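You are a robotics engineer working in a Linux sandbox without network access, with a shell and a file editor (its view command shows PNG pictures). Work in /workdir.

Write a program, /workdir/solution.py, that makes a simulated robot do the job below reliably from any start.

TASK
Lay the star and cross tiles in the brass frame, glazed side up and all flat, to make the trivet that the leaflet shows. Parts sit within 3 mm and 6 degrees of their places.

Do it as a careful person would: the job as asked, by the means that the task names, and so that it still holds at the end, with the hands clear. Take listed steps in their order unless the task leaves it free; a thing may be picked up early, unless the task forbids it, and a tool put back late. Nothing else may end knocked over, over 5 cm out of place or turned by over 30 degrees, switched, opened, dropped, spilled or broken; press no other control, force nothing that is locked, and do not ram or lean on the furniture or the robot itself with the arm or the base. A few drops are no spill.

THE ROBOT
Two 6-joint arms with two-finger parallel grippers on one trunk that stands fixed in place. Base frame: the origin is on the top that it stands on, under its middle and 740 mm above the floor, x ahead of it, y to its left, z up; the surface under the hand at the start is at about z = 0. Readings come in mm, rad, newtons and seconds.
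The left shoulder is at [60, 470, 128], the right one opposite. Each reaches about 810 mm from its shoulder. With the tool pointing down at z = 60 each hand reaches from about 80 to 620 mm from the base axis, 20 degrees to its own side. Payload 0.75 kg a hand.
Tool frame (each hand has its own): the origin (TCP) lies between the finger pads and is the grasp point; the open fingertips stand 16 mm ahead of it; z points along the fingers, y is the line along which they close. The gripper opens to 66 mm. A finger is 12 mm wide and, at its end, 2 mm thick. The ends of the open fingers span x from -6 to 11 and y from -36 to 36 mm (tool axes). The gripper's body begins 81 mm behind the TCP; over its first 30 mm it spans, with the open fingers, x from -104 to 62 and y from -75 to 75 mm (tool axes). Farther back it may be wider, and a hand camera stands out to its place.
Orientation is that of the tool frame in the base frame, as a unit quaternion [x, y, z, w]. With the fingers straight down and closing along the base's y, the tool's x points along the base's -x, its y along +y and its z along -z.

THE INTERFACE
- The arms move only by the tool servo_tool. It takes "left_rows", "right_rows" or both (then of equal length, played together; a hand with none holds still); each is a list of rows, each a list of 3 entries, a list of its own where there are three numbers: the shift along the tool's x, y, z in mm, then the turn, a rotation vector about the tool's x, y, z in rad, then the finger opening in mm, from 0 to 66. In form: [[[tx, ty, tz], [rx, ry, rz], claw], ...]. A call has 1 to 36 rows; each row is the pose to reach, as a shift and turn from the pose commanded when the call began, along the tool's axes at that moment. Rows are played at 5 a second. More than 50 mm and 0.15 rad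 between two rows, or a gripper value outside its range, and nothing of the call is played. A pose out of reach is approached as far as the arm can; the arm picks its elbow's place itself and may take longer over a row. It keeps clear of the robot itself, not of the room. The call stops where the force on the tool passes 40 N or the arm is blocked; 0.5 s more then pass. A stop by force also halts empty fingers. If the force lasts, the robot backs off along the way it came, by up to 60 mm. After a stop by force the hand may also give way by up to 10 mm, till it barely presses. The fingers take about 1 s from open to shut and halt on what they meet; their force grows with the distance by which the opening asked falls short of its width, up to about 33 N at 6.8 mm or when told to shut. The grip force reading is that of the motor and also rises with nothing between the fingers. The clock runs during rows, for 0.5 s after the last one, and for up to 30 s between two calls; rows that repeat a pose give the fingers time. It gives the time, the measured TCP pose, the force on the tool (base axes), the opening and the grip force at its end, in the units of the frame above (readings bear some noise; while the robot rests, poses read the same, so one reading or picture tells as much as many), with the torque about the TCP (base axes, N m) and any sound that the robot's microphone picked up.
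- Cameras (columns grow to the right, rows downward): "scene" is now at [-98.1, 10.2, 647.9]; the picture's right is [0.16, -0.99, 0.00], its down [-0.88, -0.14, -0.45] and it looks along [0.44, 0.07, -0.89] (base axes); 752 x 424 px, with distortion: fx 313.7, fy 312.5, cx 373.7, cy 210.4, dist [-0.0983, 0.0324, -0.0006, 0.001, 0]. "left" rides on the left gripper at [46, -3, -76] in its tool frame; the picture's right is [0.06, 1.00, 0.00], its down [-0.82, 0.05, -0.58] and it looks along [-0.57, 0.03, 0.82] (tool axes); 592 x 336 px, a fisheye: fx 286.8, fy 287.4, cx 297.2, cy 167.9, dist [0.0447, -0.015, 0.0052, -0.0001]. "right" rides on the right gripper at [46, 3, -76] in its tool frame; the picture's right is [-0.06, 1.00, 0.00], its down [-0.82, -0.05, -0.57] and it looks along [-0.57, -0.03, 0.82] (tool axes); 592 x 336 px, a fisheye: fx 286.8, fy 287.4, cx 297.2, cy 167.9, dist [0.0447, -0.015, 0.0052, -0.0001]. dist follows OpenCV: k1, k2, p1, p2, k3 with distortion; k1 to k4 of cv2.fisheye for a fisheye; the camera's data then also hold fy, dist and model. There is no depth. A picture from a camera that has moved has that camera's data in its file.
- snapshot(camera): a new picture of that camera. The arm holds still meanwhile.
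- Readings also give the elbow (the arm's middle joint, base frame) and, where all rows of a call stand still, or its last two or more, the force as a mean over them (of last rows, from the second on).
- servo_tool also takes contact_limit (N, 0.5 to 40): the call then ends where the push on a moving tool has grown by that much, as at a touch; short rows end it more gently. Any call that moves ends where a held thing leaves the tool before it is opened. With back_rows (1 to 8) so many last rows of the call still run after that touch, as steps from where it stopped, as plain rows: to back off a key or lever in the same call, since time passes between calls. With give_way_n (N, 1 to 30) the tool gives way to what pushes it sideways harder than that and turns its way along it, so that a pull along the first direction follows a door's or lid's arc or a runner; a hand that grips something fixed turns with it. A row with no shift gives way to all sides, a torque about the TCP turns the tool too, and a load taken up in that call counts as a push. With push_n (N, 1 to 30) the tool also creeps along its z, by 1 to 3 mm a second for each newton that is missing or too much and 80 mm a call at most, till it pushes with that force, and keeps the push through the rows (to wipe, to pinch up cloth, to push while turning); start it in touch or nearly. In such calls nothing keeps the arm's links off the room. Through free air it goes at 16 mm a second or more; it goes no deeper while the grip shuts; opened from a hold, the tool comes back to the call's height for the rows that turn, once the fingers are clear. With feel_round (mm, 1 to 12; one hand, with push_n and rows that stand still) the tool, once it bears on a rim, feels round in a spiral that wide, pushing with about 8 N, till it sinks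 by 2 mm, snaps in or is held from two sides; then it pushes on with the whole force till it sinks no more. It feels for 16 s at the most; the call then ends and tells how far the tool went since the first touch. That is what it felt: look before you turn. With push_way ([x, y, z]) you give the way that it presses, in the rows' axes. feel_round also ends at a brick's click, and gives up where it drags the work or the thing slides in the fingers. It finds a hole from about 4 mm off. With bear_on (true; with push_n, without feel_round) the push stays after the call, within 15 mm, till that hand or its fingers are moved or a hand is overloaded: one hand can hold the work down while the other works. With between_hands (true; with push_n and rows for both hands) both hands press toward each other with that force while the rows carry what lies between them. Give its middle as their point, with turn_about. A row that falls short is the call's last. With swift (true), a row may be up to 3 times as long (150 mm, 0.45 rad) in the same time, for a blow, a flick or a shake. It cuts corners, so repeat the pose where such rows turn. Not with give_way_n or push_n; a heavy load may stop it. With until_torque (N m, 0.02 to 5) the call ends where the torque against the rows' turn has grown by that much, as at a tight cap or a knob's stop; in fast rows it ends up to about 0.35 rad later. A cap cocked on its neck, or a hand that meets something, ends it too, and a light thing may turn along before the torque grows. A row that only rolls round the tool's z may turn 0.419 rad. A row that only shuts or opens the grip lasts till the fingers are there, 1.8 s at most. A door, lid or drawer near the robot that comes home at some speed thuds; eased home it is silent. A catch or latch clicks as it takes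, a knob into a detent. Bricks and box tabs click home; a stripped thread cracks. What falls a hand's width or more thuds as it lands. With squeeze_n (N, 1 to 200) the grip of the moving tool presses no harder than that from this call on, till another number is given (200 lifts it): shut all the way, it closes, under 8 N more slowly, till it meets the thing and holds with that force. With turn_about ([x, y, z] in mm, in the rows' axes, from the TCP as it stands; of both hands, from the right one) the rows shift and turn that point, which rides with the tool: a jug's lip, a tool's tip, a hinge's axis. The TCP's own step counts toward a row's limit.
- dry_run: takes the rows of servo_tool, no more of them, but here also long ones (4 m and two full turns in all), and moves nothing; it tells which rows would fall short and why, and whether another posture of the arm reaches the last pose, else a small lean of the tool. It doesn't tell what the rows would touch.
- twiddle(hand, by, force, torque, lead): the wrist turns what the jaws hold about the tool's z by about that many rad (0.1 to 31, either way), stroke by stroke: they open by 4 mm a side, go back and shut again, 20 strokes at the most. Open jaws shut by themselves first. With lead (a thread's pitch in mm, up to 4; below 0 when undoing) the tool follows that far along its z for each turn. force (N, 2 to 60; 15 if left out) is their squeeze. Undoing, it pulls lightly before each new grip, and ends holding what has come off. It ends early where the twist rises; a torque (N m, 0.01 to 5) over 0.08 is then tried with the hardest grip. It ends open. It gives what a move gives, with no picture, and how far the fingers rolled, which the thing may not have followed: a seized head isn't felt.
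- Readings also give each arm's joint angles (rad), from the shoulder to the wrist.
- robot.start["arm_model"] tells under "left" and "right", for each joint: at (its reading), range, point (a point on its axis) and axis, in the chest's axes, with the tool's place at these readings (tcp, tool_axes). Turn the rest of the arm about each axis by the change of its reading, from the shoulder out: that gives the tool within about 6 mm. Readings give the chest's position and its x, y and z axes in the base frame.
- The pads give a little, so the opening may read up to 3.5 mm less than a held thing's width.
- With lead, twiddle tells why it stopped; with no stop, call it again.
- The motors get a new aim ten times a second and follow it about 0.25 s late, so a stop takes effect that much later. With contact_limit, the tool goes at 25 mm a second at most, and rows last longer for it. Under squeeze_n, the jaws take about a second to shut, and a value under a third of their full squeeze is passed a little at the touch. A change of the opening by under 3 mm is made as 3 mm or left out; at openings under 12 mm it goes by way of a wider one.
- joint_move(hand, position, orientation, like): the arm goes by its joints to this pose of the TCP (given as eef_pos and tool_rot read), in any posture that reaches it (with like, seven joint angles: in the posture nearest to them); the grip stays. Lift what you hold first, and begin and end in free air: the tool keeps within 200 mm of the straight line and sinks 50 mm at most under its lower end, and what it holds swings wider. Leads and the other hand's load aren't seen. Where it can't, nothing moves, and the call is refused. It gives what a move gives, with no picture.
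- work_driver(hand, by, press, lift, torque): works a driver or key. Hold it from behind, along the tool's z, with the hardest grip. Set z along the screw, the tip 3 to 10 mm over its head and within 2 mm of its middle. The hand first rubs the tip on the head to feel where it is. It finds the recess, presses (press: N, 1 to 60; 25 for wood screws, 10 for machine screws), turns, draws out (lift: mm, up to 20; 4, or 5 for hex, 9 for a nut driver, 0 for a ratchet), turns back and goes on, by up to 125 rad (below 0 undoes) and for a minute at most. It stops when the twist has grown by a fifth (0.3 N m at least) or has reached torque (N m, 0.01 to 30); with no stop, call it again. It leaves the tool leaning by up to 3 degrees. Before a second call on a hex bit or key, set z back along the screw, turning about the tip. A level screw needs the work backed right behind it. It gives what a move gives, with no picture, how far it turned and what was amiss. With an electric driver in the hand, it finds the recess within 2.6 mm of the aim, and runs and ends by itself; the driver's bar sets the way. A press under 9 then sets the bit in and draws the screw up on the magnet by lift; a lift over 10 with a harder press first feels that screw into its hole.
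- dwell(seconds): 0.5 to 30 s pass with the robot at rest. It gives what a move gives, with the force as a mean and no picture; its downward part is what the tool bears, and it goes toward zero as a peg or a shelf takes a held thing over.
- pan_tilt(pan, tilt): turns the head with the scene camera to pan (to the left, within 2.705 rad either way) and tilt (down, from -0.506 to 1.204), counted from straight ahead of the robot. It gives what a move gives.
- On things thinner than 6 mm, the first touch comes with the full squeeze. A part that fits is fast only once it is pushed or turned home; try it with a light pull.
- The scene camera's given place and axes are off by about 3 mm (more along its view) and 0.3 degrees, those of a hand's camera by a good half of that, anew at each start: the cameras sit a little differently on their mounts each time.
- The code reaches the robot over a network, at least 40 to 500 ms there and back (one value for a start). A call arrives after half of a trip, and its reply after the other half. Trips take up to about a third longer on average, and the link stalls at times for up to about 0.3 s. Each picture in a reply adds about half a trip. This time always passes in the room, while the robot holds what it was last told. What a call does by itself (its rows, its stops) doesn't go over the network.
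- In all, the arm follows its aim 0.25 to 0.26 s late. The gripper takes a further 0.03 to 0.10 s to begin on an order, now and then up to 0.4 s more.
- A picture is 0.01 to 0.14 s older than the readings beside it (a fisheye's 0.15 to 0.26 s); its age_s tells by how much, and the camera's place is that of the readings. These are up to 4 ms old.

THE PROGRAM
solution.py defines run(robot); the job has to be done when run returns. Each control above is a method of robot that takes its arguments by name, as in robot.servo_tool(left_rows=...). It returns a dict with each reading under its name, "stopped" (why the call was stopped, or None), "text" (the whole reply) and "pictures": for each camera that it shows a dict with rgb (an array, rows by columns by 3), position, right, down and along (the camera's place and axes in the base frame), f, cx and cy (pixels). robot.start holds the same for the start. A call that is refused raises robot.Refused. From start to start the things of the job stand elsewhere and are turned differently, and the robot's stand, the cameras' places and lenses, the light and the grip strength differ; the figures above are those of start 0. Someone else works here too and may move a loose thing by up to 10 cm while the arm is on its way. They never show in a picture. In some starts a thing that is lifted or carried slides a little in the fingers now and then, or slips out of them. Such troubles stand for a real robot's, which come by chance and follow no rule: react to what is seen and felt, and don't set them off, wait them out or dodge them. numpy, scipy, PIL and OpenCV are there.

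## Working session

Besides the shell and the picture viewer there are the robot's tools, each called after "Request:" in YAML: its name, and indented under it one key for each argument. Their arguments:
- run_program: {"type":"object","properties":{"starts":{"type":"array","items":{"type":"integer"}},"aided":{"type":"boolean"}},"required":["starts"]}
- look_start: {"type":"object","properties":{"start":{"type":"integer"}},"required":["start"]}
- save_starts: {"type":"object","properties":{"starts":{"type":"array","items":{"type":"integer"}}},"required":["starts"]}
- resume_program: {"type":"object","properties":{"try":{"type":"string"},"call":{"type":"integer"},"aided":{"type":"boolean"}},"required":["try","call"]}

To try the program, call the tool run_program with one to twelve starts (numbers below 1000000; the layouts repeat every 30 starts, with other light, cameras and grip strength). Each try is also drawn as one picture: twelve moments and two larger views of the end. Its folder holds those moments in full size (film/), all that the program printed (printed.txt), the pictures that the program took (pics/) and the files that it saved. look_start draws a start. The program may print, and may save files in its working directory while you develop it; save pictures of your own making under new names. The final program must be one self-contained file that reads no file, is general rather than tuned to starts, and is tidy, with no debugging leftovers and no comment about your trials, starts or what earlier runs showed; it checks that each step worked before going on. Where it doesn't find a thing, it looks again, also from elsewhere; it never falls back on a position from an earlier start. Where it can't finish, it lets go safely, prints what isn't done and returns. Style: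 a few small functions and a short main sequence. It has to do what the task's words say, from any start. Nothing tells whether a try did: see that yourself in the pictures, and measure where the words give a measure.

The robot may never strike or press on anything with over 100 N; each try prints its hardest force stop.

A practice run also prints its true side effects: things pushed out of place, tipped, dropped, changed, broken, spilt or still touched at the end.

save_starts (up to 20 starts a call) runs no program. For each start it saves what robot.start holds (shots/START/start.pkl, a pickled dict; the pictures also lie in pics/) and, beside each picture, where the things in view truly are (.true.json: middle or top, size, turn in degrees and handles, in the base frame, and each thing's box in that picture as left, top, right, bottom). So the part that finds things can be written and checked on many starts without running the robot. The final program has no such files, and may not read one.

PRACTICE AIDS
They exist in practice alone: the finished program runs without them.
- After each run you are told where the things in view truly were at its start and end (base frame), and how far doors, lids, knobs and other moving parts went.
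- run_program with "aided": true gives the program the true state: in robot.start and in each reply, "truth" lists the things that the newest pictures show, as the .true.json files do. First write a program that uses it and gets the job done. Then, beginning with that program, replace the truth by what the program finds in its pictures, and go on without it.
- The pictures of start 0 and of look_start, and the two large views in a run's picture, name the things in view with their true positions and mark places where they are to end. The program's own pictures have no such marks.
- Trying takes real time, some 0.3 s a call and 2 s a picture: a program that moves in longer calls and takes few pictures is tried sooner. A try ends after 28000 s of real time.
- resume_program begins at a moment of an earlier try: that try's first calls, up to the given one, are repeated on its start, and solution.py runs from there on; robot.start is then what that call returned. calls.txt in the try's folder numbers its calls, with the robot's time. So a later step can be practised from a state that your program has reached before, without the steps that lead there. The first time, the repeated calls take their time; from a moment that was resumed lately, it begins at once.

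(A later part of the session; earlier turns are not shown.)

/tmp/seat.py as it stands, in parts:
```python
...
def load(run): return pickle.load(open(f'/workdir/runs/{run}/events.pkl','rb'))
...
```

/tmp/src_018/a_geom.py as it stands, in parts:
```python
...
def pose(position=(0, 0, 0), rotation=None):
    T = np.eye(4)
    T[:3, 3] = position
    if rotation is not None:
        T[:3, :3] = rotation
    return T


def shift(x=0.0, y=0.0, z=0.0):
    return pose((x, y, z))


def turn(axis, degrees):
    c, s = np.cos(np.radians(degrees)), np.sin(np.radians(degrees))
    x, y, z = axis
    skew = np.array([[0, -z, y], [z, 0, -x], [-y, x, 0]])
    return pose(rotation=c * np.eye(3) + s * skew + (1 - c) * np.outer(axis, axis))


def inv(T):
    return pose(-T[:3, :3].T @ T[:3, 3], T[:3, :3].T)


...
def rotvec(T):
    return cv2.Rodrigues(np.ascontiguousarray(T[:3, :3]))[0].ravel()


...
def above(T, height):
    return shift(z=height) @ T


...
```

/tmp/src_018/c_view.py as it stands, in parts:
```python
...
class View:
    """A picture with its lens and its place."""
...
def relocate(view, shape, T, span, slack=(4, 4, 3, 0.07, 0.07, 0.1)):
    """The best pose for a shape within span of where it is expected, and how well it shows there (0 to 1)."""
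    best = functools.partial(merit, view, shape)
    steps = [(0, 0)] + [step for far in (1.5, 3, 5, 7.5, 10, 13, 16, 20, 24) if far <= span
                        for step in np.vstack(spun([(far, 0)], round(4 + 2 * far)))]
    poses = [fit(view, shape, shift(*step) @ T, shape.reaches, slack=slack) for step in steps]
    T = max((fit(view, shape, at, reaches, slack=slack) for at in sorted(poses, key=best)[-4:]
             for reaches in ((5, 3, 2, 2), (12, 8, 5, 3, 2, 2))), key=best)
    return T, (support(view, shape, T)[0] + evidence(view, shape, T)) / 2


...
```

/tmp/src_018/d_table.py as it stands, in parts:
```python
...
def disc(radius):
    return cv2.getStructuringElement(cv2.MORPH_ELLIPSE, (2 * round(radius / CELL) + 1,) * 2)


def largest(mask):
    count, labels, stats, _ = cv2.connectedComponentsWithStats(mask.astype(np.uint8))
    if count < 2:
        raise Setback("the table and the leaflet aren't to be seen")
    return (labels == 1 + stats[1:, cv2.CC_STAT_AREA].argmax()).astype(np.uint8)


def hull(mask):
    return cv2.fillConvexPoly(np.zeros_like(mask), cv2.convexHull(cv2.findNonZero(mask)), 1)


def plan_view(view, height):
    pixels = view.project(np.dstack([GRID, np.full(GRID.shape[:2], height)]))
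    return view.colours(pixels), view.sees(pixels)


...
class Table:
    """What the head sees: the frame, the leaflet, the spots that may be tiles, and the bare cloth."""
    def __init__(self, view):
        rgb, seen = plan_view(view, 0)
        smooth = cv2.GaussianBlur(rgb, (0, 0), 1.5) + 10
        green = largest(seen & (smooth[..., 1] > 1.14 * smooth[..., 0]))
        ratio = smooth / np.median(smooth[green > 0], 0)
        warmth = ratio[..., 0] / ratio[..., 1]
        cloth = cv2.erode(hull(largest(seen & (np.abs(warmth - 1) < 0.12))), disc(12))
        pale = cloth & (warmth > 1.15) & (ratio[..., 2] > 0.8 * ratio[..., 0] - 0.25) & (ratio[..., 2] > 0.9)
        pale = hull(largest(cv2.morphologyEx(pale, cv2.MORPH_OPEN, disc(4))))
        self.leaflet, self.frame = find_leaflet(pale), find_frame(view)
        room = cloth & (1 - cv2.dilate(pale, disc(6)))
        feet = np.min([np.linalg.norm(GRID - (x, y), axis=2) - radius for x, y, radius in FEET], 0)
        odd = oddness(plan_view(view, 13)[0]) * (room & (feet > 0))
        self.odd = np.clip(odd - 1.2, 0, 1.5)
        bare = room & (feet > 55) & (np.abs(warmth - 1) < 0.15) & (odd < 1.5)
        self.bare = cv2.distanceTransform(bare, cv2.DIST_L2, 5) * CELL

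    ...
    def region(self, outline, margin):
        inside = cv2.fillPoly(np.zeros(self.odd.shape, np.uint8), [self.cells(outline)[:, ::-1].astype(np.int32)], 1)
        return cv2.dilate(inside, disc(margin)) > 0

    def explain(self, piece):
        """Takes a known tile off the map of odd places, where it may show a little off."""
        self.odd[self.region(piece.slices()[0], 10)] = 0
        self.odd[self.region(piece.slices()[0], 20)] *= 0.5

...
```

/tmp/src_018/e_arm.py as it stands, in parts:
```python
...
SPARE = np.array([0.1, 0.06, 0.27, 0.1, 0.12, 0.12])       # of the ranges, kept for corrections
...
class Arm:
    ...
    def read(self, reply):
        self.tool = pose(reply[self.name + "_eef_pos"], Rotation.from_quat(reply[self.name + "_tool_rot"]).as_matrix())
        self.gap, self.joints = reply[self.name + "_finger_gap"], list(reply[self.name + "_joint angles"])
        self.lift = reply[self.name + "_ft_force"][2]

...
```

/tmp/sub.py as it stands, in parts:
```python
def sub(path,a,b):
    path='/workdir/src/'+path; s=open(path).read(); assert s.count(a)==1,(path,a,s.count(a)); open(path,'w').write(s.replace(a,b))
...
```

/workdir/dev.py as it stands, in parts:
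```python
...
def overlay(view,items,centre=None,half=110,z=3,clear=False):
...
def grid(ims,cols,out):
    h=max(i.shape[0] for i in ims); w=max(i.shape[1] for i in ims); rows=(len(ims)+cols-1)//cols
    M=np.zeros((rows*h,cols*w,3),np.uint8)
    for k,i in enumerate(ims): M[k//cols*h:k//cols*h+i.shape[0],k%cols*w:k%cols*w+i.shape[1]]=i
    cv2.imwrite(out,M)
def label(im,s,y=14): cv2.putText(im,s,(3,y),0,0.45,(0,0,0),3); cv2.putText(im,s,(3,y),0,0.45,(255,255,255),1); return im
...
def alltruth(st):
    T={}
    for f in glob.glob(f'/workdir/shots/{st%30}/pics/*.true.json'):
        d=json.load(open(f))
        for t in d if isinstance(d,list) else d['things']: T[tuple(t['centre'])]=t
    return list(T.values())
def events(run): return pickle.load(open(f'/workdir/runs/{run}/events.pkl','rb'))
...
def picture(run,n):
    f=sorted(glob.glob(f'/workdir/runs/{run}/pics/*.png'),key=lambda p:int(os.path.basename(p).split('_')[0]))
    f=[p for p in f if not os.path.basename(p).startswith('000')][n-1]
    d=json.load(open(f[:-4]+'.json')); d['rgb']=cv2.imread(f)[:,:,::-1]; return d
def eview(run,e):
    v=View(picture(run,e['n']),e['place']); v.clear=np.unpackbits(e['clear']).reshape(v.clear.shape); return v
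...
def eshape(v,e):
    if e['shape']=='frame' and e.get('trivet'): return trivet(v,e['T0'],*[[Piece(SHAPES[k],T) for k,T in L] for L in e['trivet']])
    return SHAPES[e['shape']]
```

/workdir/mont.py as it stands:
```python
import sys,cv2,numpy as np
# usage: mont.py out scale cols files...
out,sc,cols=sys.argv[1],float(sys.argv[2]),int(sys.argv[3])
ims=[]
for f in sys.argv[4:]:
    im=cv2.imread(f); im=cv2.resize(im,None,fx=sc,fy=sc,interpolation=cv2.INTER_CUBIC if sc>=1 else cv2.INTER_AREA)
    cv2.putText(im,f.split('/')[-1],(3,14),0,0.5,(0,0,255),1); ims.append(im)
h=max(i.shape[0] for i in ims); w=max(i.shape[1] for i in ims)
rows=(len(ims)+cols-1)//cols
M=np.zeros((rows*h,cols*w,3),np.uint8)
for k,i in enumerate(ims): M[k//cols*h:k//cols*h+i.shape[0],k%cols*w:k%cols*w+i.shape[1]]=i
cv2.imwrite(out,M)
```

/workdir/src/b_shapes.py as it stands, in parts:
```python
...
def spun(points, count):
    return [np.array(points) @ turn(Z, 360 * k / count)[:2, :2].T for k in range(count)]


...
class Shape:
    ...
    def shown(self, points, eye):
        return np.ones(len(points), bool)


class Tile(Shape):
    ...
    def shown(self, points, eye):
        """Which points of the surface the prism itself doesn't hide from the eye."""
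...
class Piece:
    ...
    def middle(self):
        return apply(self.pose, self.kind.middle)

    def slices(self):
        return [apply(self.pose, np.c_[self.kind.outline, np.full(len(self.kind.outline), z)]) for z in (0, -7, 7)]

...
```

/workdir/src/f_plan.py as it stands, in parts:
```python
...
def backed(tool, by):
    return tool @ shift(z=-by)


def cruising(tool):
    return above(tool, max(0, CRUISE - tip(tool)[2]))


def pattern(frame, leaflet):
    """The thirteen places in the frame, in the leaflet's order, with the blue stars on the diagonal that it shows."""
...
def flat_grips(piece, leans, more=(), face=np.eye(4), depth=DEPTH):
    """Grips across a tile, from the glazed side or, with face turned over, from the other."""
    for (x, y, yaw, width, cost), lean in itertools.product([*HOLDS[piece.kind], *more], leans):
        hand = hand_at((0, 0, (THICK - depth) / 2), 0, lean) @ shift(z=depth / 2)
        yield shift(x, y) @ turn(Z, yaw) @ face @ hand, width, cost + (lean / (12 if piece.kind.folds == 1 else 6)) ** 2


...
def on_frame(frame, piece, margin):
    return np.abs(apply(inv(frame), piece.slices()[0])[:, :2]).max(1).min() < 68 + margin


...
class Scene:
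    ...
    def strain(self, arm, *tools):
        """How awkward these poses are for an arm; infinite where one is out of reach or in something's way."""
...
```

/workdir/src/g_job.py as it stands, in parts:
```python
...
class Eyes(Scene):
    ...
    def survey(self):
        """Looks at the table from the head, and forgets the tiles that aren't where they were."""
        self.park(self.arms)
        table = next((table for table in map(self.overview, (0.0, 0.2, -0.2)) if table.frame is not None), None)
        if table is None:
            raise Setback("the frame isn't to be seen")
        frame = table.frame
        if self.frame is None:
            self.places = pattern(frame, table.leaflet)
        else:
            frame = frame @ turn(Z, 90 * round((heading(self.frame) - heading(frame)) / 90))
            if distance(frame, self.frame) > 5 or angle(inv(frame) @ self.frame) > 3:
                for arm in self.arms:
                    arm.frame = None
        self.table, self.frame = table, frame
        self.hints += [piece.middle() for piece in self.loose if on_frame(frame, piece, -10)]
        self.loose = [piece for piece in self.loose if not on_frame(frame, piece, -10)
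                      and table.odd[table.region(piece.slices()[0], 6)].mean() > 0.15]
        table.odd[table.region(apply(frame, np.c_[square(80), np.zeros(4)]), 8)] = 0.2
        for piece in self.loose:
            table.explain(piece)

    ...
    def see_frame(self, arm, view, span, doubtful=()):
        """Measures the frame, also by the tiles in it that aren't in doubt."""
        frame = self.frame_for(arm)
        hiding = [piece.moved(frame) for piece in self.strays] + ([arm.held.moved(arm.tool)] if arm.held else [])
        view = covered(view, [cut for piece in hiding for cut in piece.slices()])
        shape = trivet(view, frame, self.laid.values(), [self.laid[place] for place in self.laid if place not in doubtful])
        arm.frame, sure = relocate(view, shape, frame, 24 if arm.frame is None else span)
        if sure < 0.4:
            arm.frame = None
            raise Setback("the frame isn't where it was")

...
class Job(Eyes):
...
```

```bash
cd /workdir && grep -E "reloc frame|SURVEY|SETBACK|TAKE|LAY" runs/021_start10/trace.txt | head -40 | cut -c1-170; echo; grep -B6 -A3 "SETBACK" runs/021_start28/trace.txt | cut -c1-170
```

```text
  21 c10 p1 SURVEY frame [248. -14.   9.] h7.0 t0.0 leaflet [480.5  71.7   0. ] h-2.3 t0.0 loose 0 3.0s
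 153 c45 p15   reloc frame share 0.28 len 2082 moved [ 8.2 16.2 -2.6] [4.5 3.4 2.1] 2.9s
 153 c45 p15 SETBACK the frame isn't where it was
 171 c52 p16 SURVEY frame [248. -14.   9.] h7.0 t0.0 leaflet [480.6  71.8   0. ] h-2.4 t0.0 loose 13 2.7s
 180 c54 p17   reloc frame share 0.28 len 2486 moved [ 6.4 25.8 -1.8] [5.1 3.2 2.3] 3.1s
 180 c54 p17 SETBACK the frame isn't where it was
 198 c61 p18 SURVEY frame [248. -14.   9.] h7.0 t0.0 leaflet [480.6  71.7   0. ] h-2.4 t0.0 loose 13 3.0s
 209 c63 p19   reloc frame share 0.13 len 2389 moved [ 6.9 17.6 -0.9] [5.  3.5 2.4] 3.1s
 209 c63 p19 SETBACK the frame isn't where it was
 226 c70 p20 SURVEY frame [248. -14.   9.] h7.0 t0.0 leaflet [480.5  71.8   0. ] h-2.4 t0.0 loose 13 2.7s
 236 c72 p21   reloc frame share 0.20 len 2073 moved [ 10.2  -6.7 -12.3] [-5.   2.2 -5.1] 3.0s
 236 c72 p21 SETBACK the frame isn't where it was
 254 c79 p22 SURVEY frame [248. -14.   9.] h7.0 t0.0 leaflet [480.5  71.7   0. ] h-2.4 t0.0 loose 13 2.7s
 266 c82 p23   reloc frame share 0.22 len 2030 moved [ 8.1 29.4  6.2] [7.  0.4 1. ] 2.8s
 266 c82 p23 SETBACK the frame isn't where it was
 286 c90 p24 SURVEY frame [248. -14.   9.] h7.0 t0.0 leaflet [480.6  71.8   0. ] h-2.4 t0.0 loose 13 2.7s
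 296 c92 p25   reloc frame share 0.59 len 2076 moved [ 5.6 32.4 -0.6] [4.9 3.2 2.4] 3.1s
 296 c92 p25 TAKE left corner [334.9 305.   14.5] tilt 0 lean 0 w 8.7 open 22.7 cost 0.3
 325 c104 p30 LAY 3 held off [-2.1  0.1  1.2] [0.5 2.2 0.1]
 335 c107 p31   reloc frame share 0.65 len 1939 moved [ 5.6  1.1 -6.9] [ 0.6 -0.4 -0.1] 1.0s
 340 c109 p32   reloc frame share 0.57 len 2108 moved [ 2.1 -2.7  0.5] [-0.1 -0.2  0.2] 0.4s
 343 c111 p33   reloc frame share 0.47 len 2355 moved [ 0.6 -1.3 -0.1] [-0.1 -0.3  0.1] 0.5s
 347 c113 p34   reloc frame share 0.47 len 2273 moved [-1.2  1.5 -0. ] [-0.   0.3 -0. ] 0.4s
 351 c115 p35   reloc frame share 0.49 len 2350 moved [ 1.2 -1.2  0.2] [ 0.2 -0.2  0. ] 0.4s
 354 c117 p36   reloc frame share 0.54 len 2289 moved [-0.6  1.5 -0.1] [-0.2  0.  -0. ] 0.4s
 358 c119 p37   reloc frame share 0.51 len 2402 moved [ 1.1 -1.3  0.1] [ 0.2 -0.2  0.1] 0.4s
 362 c121 p38   reloc frame share 0.52 len 2226 moved [-1.7  1.3 -0.2] [-0.   0.2 -0.2] 0.4s
 365 c123 p39   reloc frame share 0.46 len 2343 moved [ 1.5 -1.3  0.3] [ 0.  -0.2  0.1] 0.5s
 369 c125 p40   reloc frame share 0.45 len 2342 moved [ 0.9 -0.9 -0.3] [-0.1 -0.1  0.2] 0.3s
 378 c130 p41   reloc frame share 0.61 len 3133 moved [-2.5  2.4 -0.2] [-0.1  0.5 -0.2] 0.6s
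 396 c134 p42   reloc frame share 0.67 len 2374 moved [ 5.2 10.8 -2.4] [ 0.4 -3.1  5.3] 3.2s
 396 c134 p42 TAKE right corner [ 287.1 -188.5   12.6] tilt 6 lean 0 w 8.7 open 22.7 cost 0.3
 440 c156 p52 LAY 0 held off [ 0.1 -0.2  0.6] [-1.7  2.7 -0.5]
 449 c158 p53   reloc frame share 0.73 len 1426 moved [-9.6  3.1  3.8] [-0.1  0.4  0.9] 0.8s
 453 c160 p54   reloc frame share 0.68 len 2257 moved [-2.2  1.4  0.4] [ 0.4 -0.1  0.2] 0.4s
 457 c162 p55   reloc frame share 0.60 len 2382 moved [-0.7  0.2  0. ] [ 0.1 -0.   0.1] 0.4s
 460 c164 p56   reloc frame share 0.59 len 2499 moved [-0.8 -0.1 -0.2] [0.  0.1 0.1] 0.3s
 464 c166 p57   reloc frame share 0.68 len 2208 moved [ 1.6 -0.1  0.2] [-0.3 -0.1 -0.1] 0.3s
 467 c168 p58   reloc frame share 0.61 len 2430 moved [-1.1 -0.   0.1] [0.2 0.1 0.1] 0.4s
 471 c170 p59   reloc frame share 0.57 len 2586 moved [-0.8  0.1 -0.3] [0.1 0.1 0.1] 0.3s

 508 c183 p69   glide r 65 to [ 424.9 -283.8   75. ] err [0.1 0.3 0.6] [-0.2 -0.1 -0.1] F [ 1.4  1.4 -2.9]
 508 c184 p70   reloc corner share 0.83 len 278 moved [ 0.4 -1.5  0.2] [0.2 0.3 0.1] 0.1s
 508 c184 p70 LAY 1 held off [0.  0.1 0.7] [2.2 0.9 0.4]
 520 c186 p70   glide r 167 to [ 340.2 -131.6   75. ] err [0.1 0.8 0.7] [ 0.1 -0.1  0.2] F [-0.4 -1.2  0.4]
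 520 c187 p71   reloc corner share 0.81 len 278 moved [ 0.4 -0.1 -1.1] [ 0.3  0.8 -0.3] 0.1s
 520 c187 p71   reloc frame share 0.32 len 1512 moved [ 1.  -7.7 -2.1] [-3.5  0.8 -0.6] 0.7s
 520 c187 p71 SETBACK the frame isn't where it was
 523 c188 p71   glide l 0 to [292.7 469.1 269.6] err [0.3 0.7 3.3] [ 0.  -0.3  0.2] F [0.6 0.  0. ]
 524 c189 p71   grip 66.0 gap 66.0 force 0.0
 525 c190 p71   grip 0 gap 7.6 force 33.0
```

```bash
cd /workdir && export OMP_NUM_THREADS=1 OPENBLAS_NUM_THREADS=1; cat > /tmp/a.py <<'E'
exec(open('/workdir/dev.py').read())
ims=[]
for run,n,shape in (('021_start28',71,'frame'),('021_start10',78,'corner'),('021_start9',68,'corner'),('021_start18',205,'cross'),('021_start25',30,'corner'),('021_start38',228,'white star')):
    E=[e for e in events(run) if e['kind']=='reloc' and e['shape']==shape and n<=e['n']<=n+8]
    e=next(e for e in E if e['share']<0.4)
    v=eview(run,e)
    ims.append(label(overlay(v,[(eshape(v,e),e['T'])],None,0,1,True),'%s p%d %.2f'%(run,e['n'],e['share'])))
    print(run,e['n'],e['T0'][:3,3],[(t['name'][:9],t['centre']) for t in e['truth'] if shape in t['name'] and np.linalg.norm(np.array(t['centre'])-e['T0'][:3,3])<130])
grid(ims,2,'v/a.png')
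E
python3 /tmp/a.py
```

```text
021_start28 71 [293.89 -68.91   9.16] [('brass tri', [289.0, -72.0, 10.0])]
021_start10 79 [ 423.08 -127.63    7.01] [('black cor', [409.0, -30.0, 7.0])]
021_start9 69 [ 174.35 -151.82   15.72] [('black cor', [114.0, -82.0, 7.0])]
021_start18 206 [223.71 162.64  14.91] [('yellow cr', [255.0, 206.0, 16.0])]
021_start25 31 [277.48 187.93  12.58] [('black cor', [298.0, 98.0, 16.0]), ('black cor', [344.0, 150.0, 16.0])]
021_start38 229 [ 224.64 -359.98   15.9 ] [('white sta', [287.0, -324.0, 16.0])]
```

View /workdir/v/a.png

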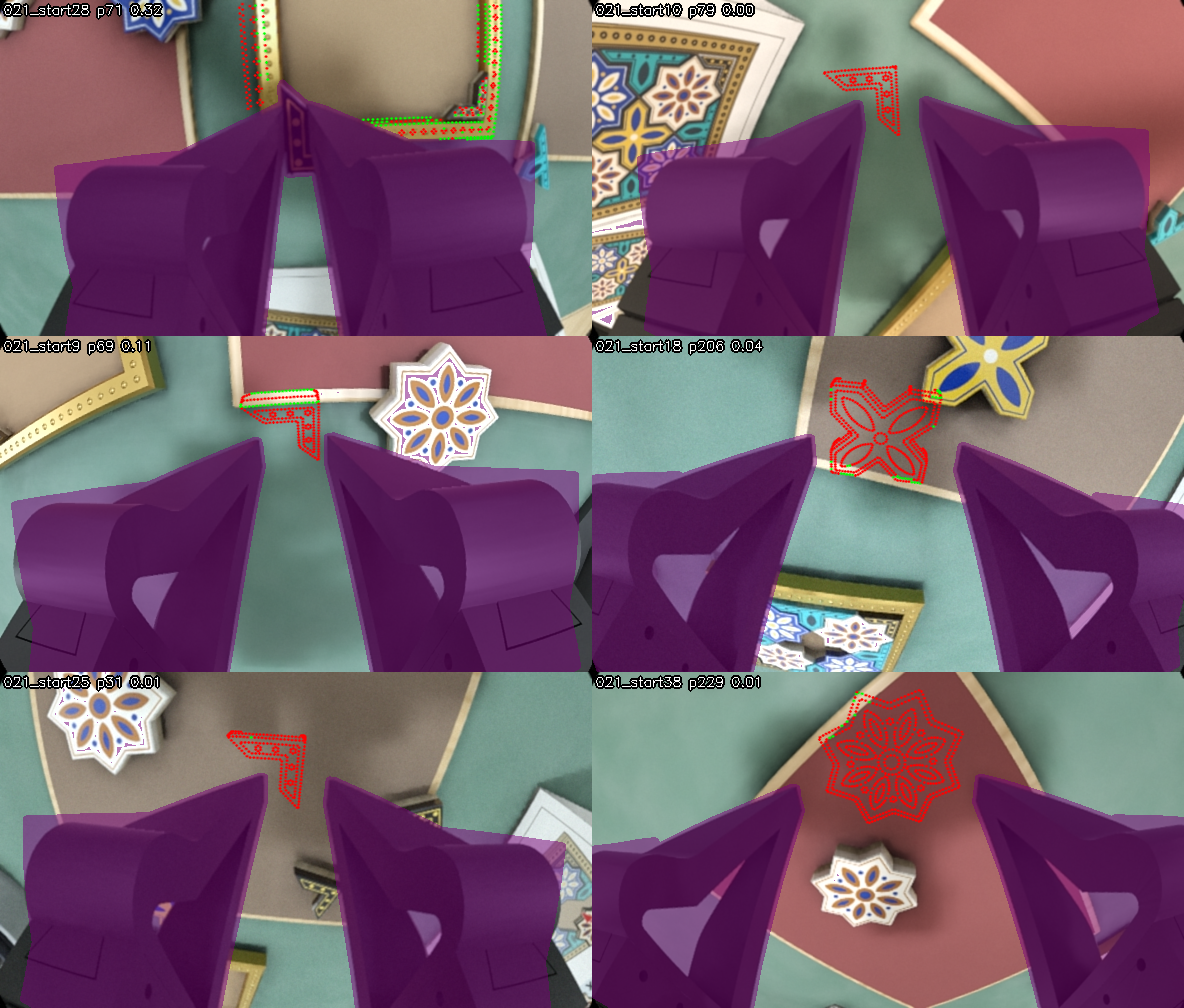

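```bash
cd /workdir && export OMP_NUM_THREADS=1 OPENBLAS_NUM_THREADS=1; cat > /tmp/e1.py <<'E'
exec(open('/workdir/exp/sub.py').read())
sub('g_job.py','''        self.table, self.frame = table, frame
        self.hints += [piece.middle() for piece in self.loose if on_frame(frame, piece, -10)]
        self.loose = [piece for piece in self.loose if not on_frame(frame, piece, -10)
                      and table.odd[table.region(piece.slices()[0], 6)].mean() > 0.15]
''','''        self.hints += [piece.middle() for piece in self.loose if on_frame(frame, piece, -10)]
        self.loose = [piece for piece in self.loose if not on_frame(frame, piece, -10)
                      and table.trace(piece) > 0.3 * self.table.trace(piece) - 5]
        self.table, self.frame = table, frame
''')
sub('d_table.py','''        self.odd = np.clip(odd - 1.2, 0, 1.5)
''','''        self.shown = np.clip(odd - 1.2, 0, 1.5)
        self.odd = self.shown.copy()            # what no known thing accounts for
''')
sub('d_table.py','''    def explain(self, piece):''','''    def trace(self, piece):
        """How much shows where a tile should be."""
        return self.shown[self.region(piece.slices()[0], 8)].sum()

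    def explain(self, piece):''')
sub('g_job.py','''        arm.frame, sure = relocate(view, shape, frame, 24 if arm.frame is None else span)
        if sure < 0.4:
''','''        arm.frame, sure = relocate(view, shape, frame, span)
        if sure < (0.6 if span > 5 else 0.4):
            arm.frame, sure = relocate(view, shape, frame, 42)
        if sure < 0.4:
''')
sub('c_view.py','''    steps = [(0, 0)] + [step for far in (1.5, 3, 5, 7.5, 10, 13, 16, 20, 24) if far <= span
                        for step in np.vstack(spun([(far, 0)], round(4 + 2 * far)))]''','''    steps = [(0, 0)] + [step for far in (1.5, 3, 5, 7.5, 10, 13, 17, 21, 26, 31, 36, 42) if far <= span
                        for step in np.vstack(spun([(far, 0)], round(4 + min(2 * far, 16 + far))))]''')
E
python3 /tmp/e1.py; cat > /tmp/a.py <<'E'
exec(open('/workdir/dev.py').read())
for run,ns in (('021_start10',(15,17,19,21,23,25)),('021_start28',(71,))):
    for e in [e for e in events(run) if e['kind']=='reloc' and e['shape']=='frame' and e['n'] in ns]:
        v=eview(run,e); sh=eshape(v,e); t=time.time(); T,s=relocate(v,sh,e['T0'],42)
        print(run,e['n'],'%.2f -> %.2f'%(e['share'],s),T[:3,3]-e['T0'][:3,3],np.degrees(rotvec(T@inv(e['T0']))),'%.1fs'%(time.time()-t))
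E
python3 /tmp/a.py; python3 mont.py v/rev.png 1 1 shots/12/pics/000_scene.png shots/27/pics/000_scene.png; ls runs/018_start12/pics | head -20;  ls runs/018_start27/pics | head
```

```text
021_start10 15 0.28 -> 0.63 [ 5.54 33.48 -0.84] [4.46 3.75 2.1 ] 3.3s
021_start10 17 0.28 -> 0.61 [ 5.03 33.04 -1.15] [4.91 2.86 2.28] 3.9s
021_start10 19 0.13 -> 0.54 [ 5.35 33.01 -0.93] [4.76 3.41 2.18] 4.3s
021_start10 21 0.20 -> 0.57 [  8.77  32.26 -14.68] [4.69 3.94 2.3 ] 4.5s
021_start10 23 0.22 -> 0.56 [ 5.06 33.17 -0.6 ] [5.44 3.05 2.17] 4.2s
021_start10 25 0.59 -> 0.59 [ 5.62 32.41 -0.64] [4.87 3.12 2.37] 4.6s
021_start28 71 0.32 -> 0.32 [ 0.98 -7.71 -2.07] [-3.55  0.76 -0.61] 2.3s
000_left.json
000_left.png
000_right.json
000_right.png
000_scene.json
000_scene.png
013_scene.json
013_scene.png
016_right.json
016_right.png
021_left.json
021_left.png
024_left.json
024_left.png
029_right.json
029_right.png
032_right.json
032_right.png
037_left.json
037_left.png
000_left.json
000_left.png
000_right.json
000_right.png
000_scene.json
000_scene.png
013_scene.json
013_scene.png
015_scene.json
015_scene.png
```

```bash
cd /workdir && python3 mont.py v/rev.png 1 2 runs/018_start12/pics/000_scene.png runs/018_start12/pics/013_scene.png runs/018_start27/pics/000_scene.png runs/018_start27/pics/013_scene.png && export OMP_NUM_THREADS=1; cat > /tmp/a.py <<'E'
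exec(open('/workdir/dev.py').read())
for st in (12,27):
    d=pickle.load(open(f'shots/{st}/start.pkl','rb'))
    print(st,d['left_eef_pos'],d['right_eef_pos'],d['pictures']['scene']['position'])
    for t in alltruth(st): print('  ',t['name'],t['centre'],t['size'] if 'tile' not in t['name'] else '',t['yaw'],t['tilt'])
E
python3 /tmp/a.py
```

```text
12 [343.4, 696.1, 205.5] [315.9, -157.4, 256.5] [-77.6 -13.3 675.2]
   brass trivet frame [537.0, -32.0, 10.0] [160.0, 160.0, 19.0] -83.0 0
   black corner tile [465.0, -413.0, 16.0]  -159.0 0
   teal edge tile [441.0, -326.0, 16.0]  120.0 0
   blue star tile [612.0, -419.0, 16.0]  -164.0 0
   black corner tile [419.0, 147.0, 7.0]  145.0 0
   teal edge tile [630.0, 246.0, 16.0]  -122.0 0
   white star tile [608.0, -303.0, 16.0]  96.0 0
   black corner tile [523.0, -252.0, 16.0]  140.0 0
   teal edge tile [437.0, -167.0, 12.0]  -84.0 24
   blue star tile [678.0, 120.0, 13.0]  14.0 13
   black corner tile [586.0, 118.0, 16.0]  -102.0 0
   teal edge tile [435.0, 380.0, 11.0]  13.0 30
   white star tile [616.0, 386.0, 14.0]  27.0 14
   yellow cross tile [609.0, -206.0, 16.0]  99.0 0
   trivet leaflet [270.0, -35.0, 133.0] [420.0, 193.0, 265.0] 91.0 0
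   brown felt board [556.0, -302.0, 5.0] [280.0, 220.0, 9.0] 89.0 0
27 [278.5, 74.7, 274.1] [302.6, -181.7, 288.4] [-84.6  -1.8 661.9]
   brass trivet frame [645.0, -21.0, 10.0] [160.0, 160.0, 19.0] -19.0 0
   black corner tile [446.0, -232.0, 13.0]  -8.0 29
   teal edge tile [506.0, -306.0, 16.0]  159.0 0
   blue star tile [644.0, -444.0, 16.0]  -92.0 0
   black corner tile [543.0, 179.0, 16.0]  -98.0 0
   teal edge tile [423.0, 264.0, 16.0]  -75.0 90
   white star tile [433.0, -411.0, 16.0]  -131.0 0
   black corner tile [429.0, -303.0, 0.0]  80.0 90
   teal edge tile [495.0, -165.0, 16.0]  65.0 0
   blue star tile [633.0, 138.0, 16.0]  155.0 0
   black corner tile [416.0, 188.0, 16.0]  -119.0 90
   teal edge tile [619.0, 239.0, 16.0]  154.0 0
   white star tile [607.0, 332.0, 16.0]  111.0 0
   yellow cross tile [674.0, -342.0, 13.0]  -73.0 13
   trivet leaflet [268.0, 20.0, 133.0] [420.0, 193.0, 265.0] 91.0 0
   brown felt board [553.0, -306.0, 5.0] [280.0, 220.0, 9.0] 82.0 0
```

View /workdir/v/rev.png

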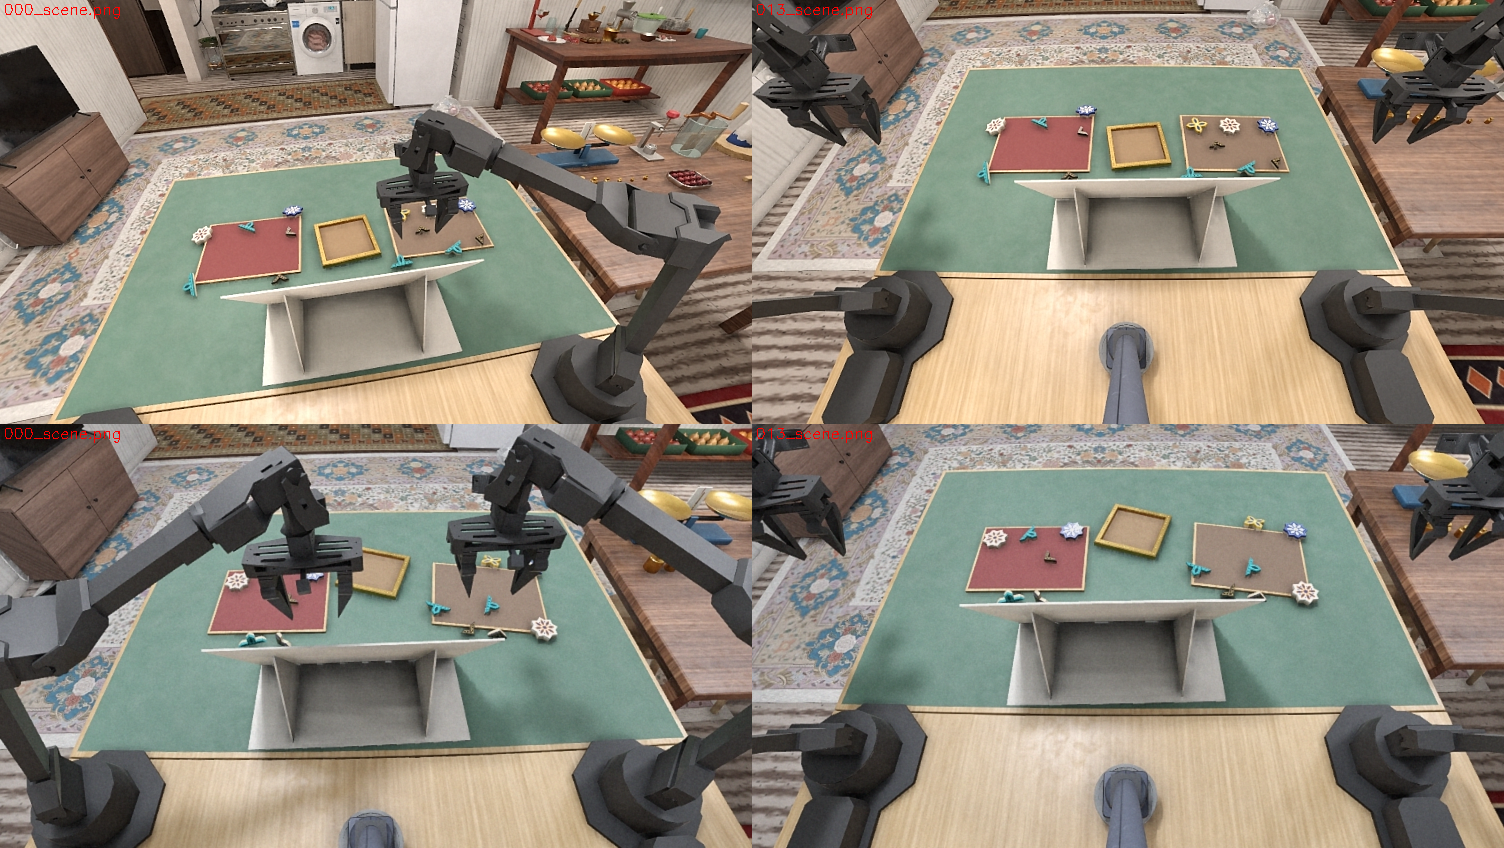

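Request:
save_starts:
  starts: [42,72,102,132,162,57,87,117,147,177]

```text
shots/42: start.pkl, pics/000_scene.true.json, pics/000_right.true.json, pics/000_left.true.json
shots/72: start.pkl, pics/000_scene.true.json, pics/000_right.true.json, pics/000_left.true.json
shots/102: start.pkl, pics/000_scene.true.json, pics/000_right.true.json, pics/000_left.true.json
shots/132: start.pkl, pics/000_scene.true.json, pics/000_right.true.json, pics/000_left.true.json
shots/162: start.pkl, pics/000_scene.true.json, pics/000_right.true.json, pics/000_left.true.json
shots/57: start.pkl, pics/000_scene.true.json, pics/000_right.true.json, pics/000_left.true.json
shots/87: start.pkl, pics/000_scene.true.json, pics/000_right.true.json, pics/000_left.true.json
shots/117: start.pkl, pics/000_scene.true.json, pics/000_right.true.json, pics/000_left.true.json
shots/147: start.pkl, pics/000_scene.true.json, pics/000_right.true.json, pics/000_left.true.json
shots/177: start.pkl, pics/000_scene.true.json, pics/000_right.true.json, pics/000_left.true.json
```

```bash
cd /workdir && export OMP_NUM_THREADS=1 OPENBLAS_NUM_THREADS=1; cat /tmp/t9.py | head -30; cat > /tmp/r1.py <<'E'
exec(open('/workdir/dev.py').read())
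class R: pass
r=R(); r.start=pickle.load(open('shots/27/start.pkl','rb'))
j=Job(r); j.table=Table(View(picture('018_start27',1)))
j.table.leaflet=shift(357,20)@turn(Z,181)
def costs(frame,leans):
    out=[]
    for p in pattern(frame,j.table.leaflet):
        out.append(min(c+j.strain(a,frame@p.pose@t,cruising(frame@p.pose@t)) for t,w,c in flat_grips(p,leans) for a in j.arms))
    return np.array(out)
np.set_printoptions(precision=0)
for yaw in (0,-19,45):
  for x in (460,480,500,520,540,570):
    t=time.time(); c=costs(shift(x,-21,9)@turn(Z,yaw),range(-24,25,8)); t=time.time()-t
    print(yaw,x,c,costs(shift(x,-21,9)@turn(Z,yaw),range(-32,33,8)),'%.2f'%t)
E
python3 /tmp/r1.py
```

```text
exec(open('/workdir/dev.py').read())
class R: pass
for st in (1,3,7,8,11,15,19,22,26,29):
    D=pickle.load(open(f'/workdir/runs/007_start{st}/log.pkl','rb'))
    pic=[e for e in D['log'] if e['kind']=='snap' and e['hand']=='scene'][0]['r']['pictures']['scene']
    r=R(); r.start=pickle.load(open(f'/workdir/shots/{st}/start.pkl','rb'))
    j=Job(r); j.table=Table(View(pic)); j.frame=j.table.frame; j.places=pattern(j.frame,j.table.leaflet)
    truth=[x for x in alltruth(st) if x['name'] in KIND]
    j.loose=[Piece(KIND[x['name']],truepose(x)) for x in truth]
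    spots=GRID[::12,::12].reshape(-1,2); room=j.table.room_at(spots)
    print(st,'spots',[(int((room>n)[spots[:,1]*s>0].sum())) for n in (36,50,58) for s in (1,-1)],'min grips',sorted((len(list(j.grips(j.arms,p))),p.kind.name) for p in j.loose)[:2],'views',sum(j.viewpoint(j.arms,p.middle(),70,*s)[0] is None for p in j.loose for s in SIDES))
0 460 [inf  8.  4.  6.  6. inf  3. inf 20.  9.  6. 21. 22.] [10.  8.  4.  6.  6. inf  3. 16. 20.  9.  6. 21. 22.] 0.25
0 480 [inf  6.  3.  5.  7.  9.  3. inf 19.  9.  5. 22. 13.] [inf  6.  3.  5.  7.  9.  3. inf 19.  9.  5. 22. 13.] 0.19
0 500 [inf  5.  2.  8.  8.  9.  4. inf 20. 18.  5. inf 20.] [inf  5.  2.  8.  8.  9.  4. inf 20. 18.  5. 32. 20.] 0.17
0 520 [inf  6.  3. inf inf  8.  6. inf 20. 19.  9. inf 19.] [inf  6.  3. 11. 10.  8.  6. inf 20. 19.  9. 33. 19.] 0.15
0 540 [inf  7.  3. inf inf  8.  9. inf 21. inf  9. inf inf] [inf  7.  3. 12. inf  8.  9. inf 21. 31.  9. inf 31.] 0.13
0 570 [inf inf  4. inf inf 10. 12. inf inf inf 18. inf inf] [inf  9.  4. inf inf 10. 12. inf 32. 34. 18. inf 31.] 0.11
-19 460 [inf  4.  5.  3. 10. 12.  3.  8. 12.  4.  7. 21. inf] [12.  4.  5.  3. 10. 12.  3.  8. 12.  4.  7. 21. 31.] 0.23
-19 480 [inf  5.  5.  4. inf 11.  3. 10. 14.  9.  6. inf inf] [inf  5.  5.  4. 11. 11.  3. 10. 14.  9.  6. 32. inf] 0.18
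-19 500 [inf  6.  5.  6. inf 13.  3. 11. 19.  9.  6. inf inf] [inf  6.  5.  6. 12. 13.  3. 11. 19.  9.  6. 32. 36.] 0.16
-19 520 [inf  7.  4.  6. inf 11.  4. inf 20. 18.  9. inf 22.] [inf  7.  4.  6. 17. 11.  4. 16. 20. 18.  9. inf 22.] 0.13
-19 540 [inf 10.  4. inf inf 10.  6. inf inf 18. 10. inf inf] [inf 10.  4.  9. 18. 10.  6. inf 31. 18. 10. inf 34.] 0.12
-19 570 [inf 17.  4. inf inf 10.  6. inf inf inf 18. inf inf] [inf 12.  4. inf inf 10.  6. inf 34. 30. 18. inf 33.] 0.11
45 460 [ 4. inf  2. 12. inf  7.  8. inf 12. 18.  4. 12. 10.] [ 4. inf  2. 12. 16.  7.  8. 16. 12. 18.  4. 12. 10.] 0.20
45 480 [ 5.  6.  2. inf inf  5. 10. inf 11. 19.  4. 14. 18.] [ 5.  6.  2. 14. inf  5. 10. 16. 11. 19.  4. 14. 18.] 0.18
45 500 [ 5.  7.  2. inf 10.  4. 10. inf 12. inf  5. 19. 19.] [ 5.  7.  2. 14. 10.  4. 10. 15. 12. 31.  5. 19. 19.] 0.14
45 520 [ 6. inf  3. inf inf  4. inf inf 11. inf  9. 20. inf] [ 6. inf  3. inf 11.  4. 13. inf 11. 34.  9. 20. 31.] 0.13
45 540 [ 7. inf  4. inf inf  4. inf inf 11. inf 18. inf inf] [ 7. 12.  4. inf 11.  4. 13. inf 11. inf 18. 31. inf] 0.11
45 570 [inf  9.  6. inf inf  6. inf inf 18. inf 19. inf inf] [ 9.  9.  6. inf 12.  6. inf inf 18. inf 19. inf inf] 0.11
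```

```bash
cd /workdir && export OMP_NUM_THREADS=1 OPENBLAS_NUM_THREADS=1; cat > /tmp/r1.py <<'E'
exec(open('/workdir/dev.py').read())
class R: pass
r=R(); r.start=pickle.load(open('shots/27/start.pkl','rb'))
j=Job(r); j.table=Table(View(picture('018_start27',1)))
j.table.leaflet=shift(357,20)@turn(Z,181)
j.table.bare[:]=0
def costs(frame,leans):
    out=[]
    for p in pattern(frame,j.table.leaflet):
        out.append(min(c+j.strain(a,frame@p.pose@t,above(frame@p.pose@t,25),cruising(backed(frame@p.pose@t,25))) for t,w,c in flat_grips(p,leans) for a in j.arms))
    return np.array(out)
for spare in (0.27,0.15):
  SPARE[2]=spare
  for y in (-21,-50):
    print('spare',spare,'y',y,'  yaw -45..30')
    for x in (440,455,470,485,500,515,530):
        row=[]
        for yaw in range(-45,45,15):
            c=costs(shift(x,y,9)@turn(Z,yaw),range(-32,33,8))
            row.append('%-14s'%(('%d'%c.sum()) if np.isfinite(c).all() else 'x'+','.join(map(str,np.flatnonzero(~np.isfinite(c))))))
        print(x,*row)
E
python3 /tmp/r1.py
```

```text
spare 0.27 y -21   yaw -45..30
440 x1,8           x2,4           x1,5           x1,5,12        x1,5,12        x1,8          
455 x1             114            132            x1,5           x1             x1            
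470 x4             123            x0,12          129            129            x1            
485 x4             144            x0             x0             130            124           
500 149            x0             x0             x0,7           133            135           
515 x1,3           x0,5           x0,4           x0,7           x7             170           
530 x1,3,7         x0,11,12       x0,4,7,11      x0,7           x0,7           182           
spare 0.27 y -50   yaw -45..30
440 x1             x2             x1,5           x1,5           x1,5           x1            
455 x1,4           96             88             x1             x1             x1            
470 x4             92             99             x0             x1             x1            
485 x4             x5             106            x0             93             105           
500 x4             x1             x0             x0             105            113           
515 x4             138            x0             x0             x0             123           
530 164            x0             x0             x0,4,7         x0             150           
spare 0.15 y -21   yaw -45..30
440 x1,8           x2             x1,5           x1,5,12        x1,5,12        x1            
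455 x1             114            119            x1,5           x1             x1            
470 x4             109            x12            123            127            x1            
485 x4             126            x0             132            119            122           
500 136            164            x0             x0,7           132            126           
515 x1             x0             x0             x0,7           x7             142           
530 x1,3,7         x0,12          x0,4,11        x0,7           x7             179           
spare 0.15 y -50   yaw -45..30
440 x1             x2             x1             x1,5           x1,5           x1            
455 x1             95             77             x1             x1             x1            
470 x4             89             91             x0             x1             x1            
485 x4             103            99             x0             90             100           
500 x4             x1             x0             x0             95             104           
515 x4             118            x0             x0             115            116           
530 138            x0             x0             x0             x0             140           
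```

```bash
cd /workdir && export OMP_NUM_THREADS=1 OPENBLAS_NUM_THREADS=1; cat > /tmp/r2.py <<'E'
exec(open('/workdir/dev.py').read())
pics=[picture('018_start12',1),picture('018_start27',1)]+[pickle.load(open(f'shots/{st}/start.pkl','rb'))['pictures']['scene'] for st in (42,72,102,132,162,57,87,117,147,177)]
ims=[]
for p in pics:
    rgb,seen=plan_view(View(p),0)
    smooth = cv2.GaussianBlur(rgb, (0, 0), 1.5) + 10
    green = largest(seen & (smooth[..., 1] > 1.14 * smooth[..., 0]))
    ratio = smooth / np.median(smooth[green > 0], 0)
    warmth = ratio[..., 0] / ratio[..., 1]
    cloth = cv2.erode(hull(largest(seen & (np.abs(warmth - 1) < 0.12))), disc(12))
    pale = cloth & (warmth > 1.15) & (ratio[..., 2] > 0.8 * ratio[..., 0] - 0.25) & (ratio[..., 2] > 0.9)
    im=rgb[:,:,::-1].clip(0,255).astype(np.uint8).copy()
    for m,c in ((cloth,(255,0,0)),(pale,(0,0,255))):
        cv2.drawContours(im,cv2.findContours(m.astype(np.uint8),cv2.RETR_LIST,cv2.CHAIN_APPROX_NONE)[0],-1,c,1)
    ims.append(im[::-1,::-1][50:350,70:550])
    print(ratio[120,310],ratio[170,310],ratio[280,160],ratio[280,440])
grid(ims,3,'v/a.png')
E
python3 /tmp/r2.py
```

```text
[1.19 0.96 0.99] [1.01 0.81 0.84] [1.21 0.86 0.83] [1.31 0.67 0.74]
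[0.99 0.8  0.82] [0.67 0.54 0.56] [0.89 0.9  0.95] [1.28 0.67 0.74]
[1.18 0.96 0.99] [0.9  0.73 0.76] [1.16 0.84 0.83] [0.34 0.26 0.27]
[1.22 0.99 1.03] [1.09 0.88 0.91] [1.22 0.88 0.85] [1.29 0.67 0.73]
[1.06 0.86 0.88] [0.88 0.71 0.73] [1.24 0.9  0.88] [1.33 0.69 0.76]
[1.22 0.98 1.01] [1.07 0.87 0.89] [1.25 0.89 0.87] [1.28 0.64 0.7 ]
[1.09 0.88 0.91] [0.86 0.69 0.71] [1.24 0.88 0.86] [1.36 0.67 0.74]
[1.13 0.91 0.94] [0.94 0.76 0.78] [0.86 1.01 1.11] [1.3  0.65 0.72]
[1.11 0.9  0.93] [0.83 0.67 0.68] [0.9  1.06 1.15] [1.37 0.71 0.77]
[1.16 0.93 0.97] [0.94 0.74 0.77] [0.95 0.8  0.82] [0.42 0.33 0.33]
[1.13 0.91 0.94] [0.89 0.71 0.72] [1.04 0.77 0.76] [1.36 0.67 0.75]
[1.19 0.96 0.99] [1.01 0.81 0.84] [0.93 0.87 0.9 ] [1.37 0.7  0.77]
```

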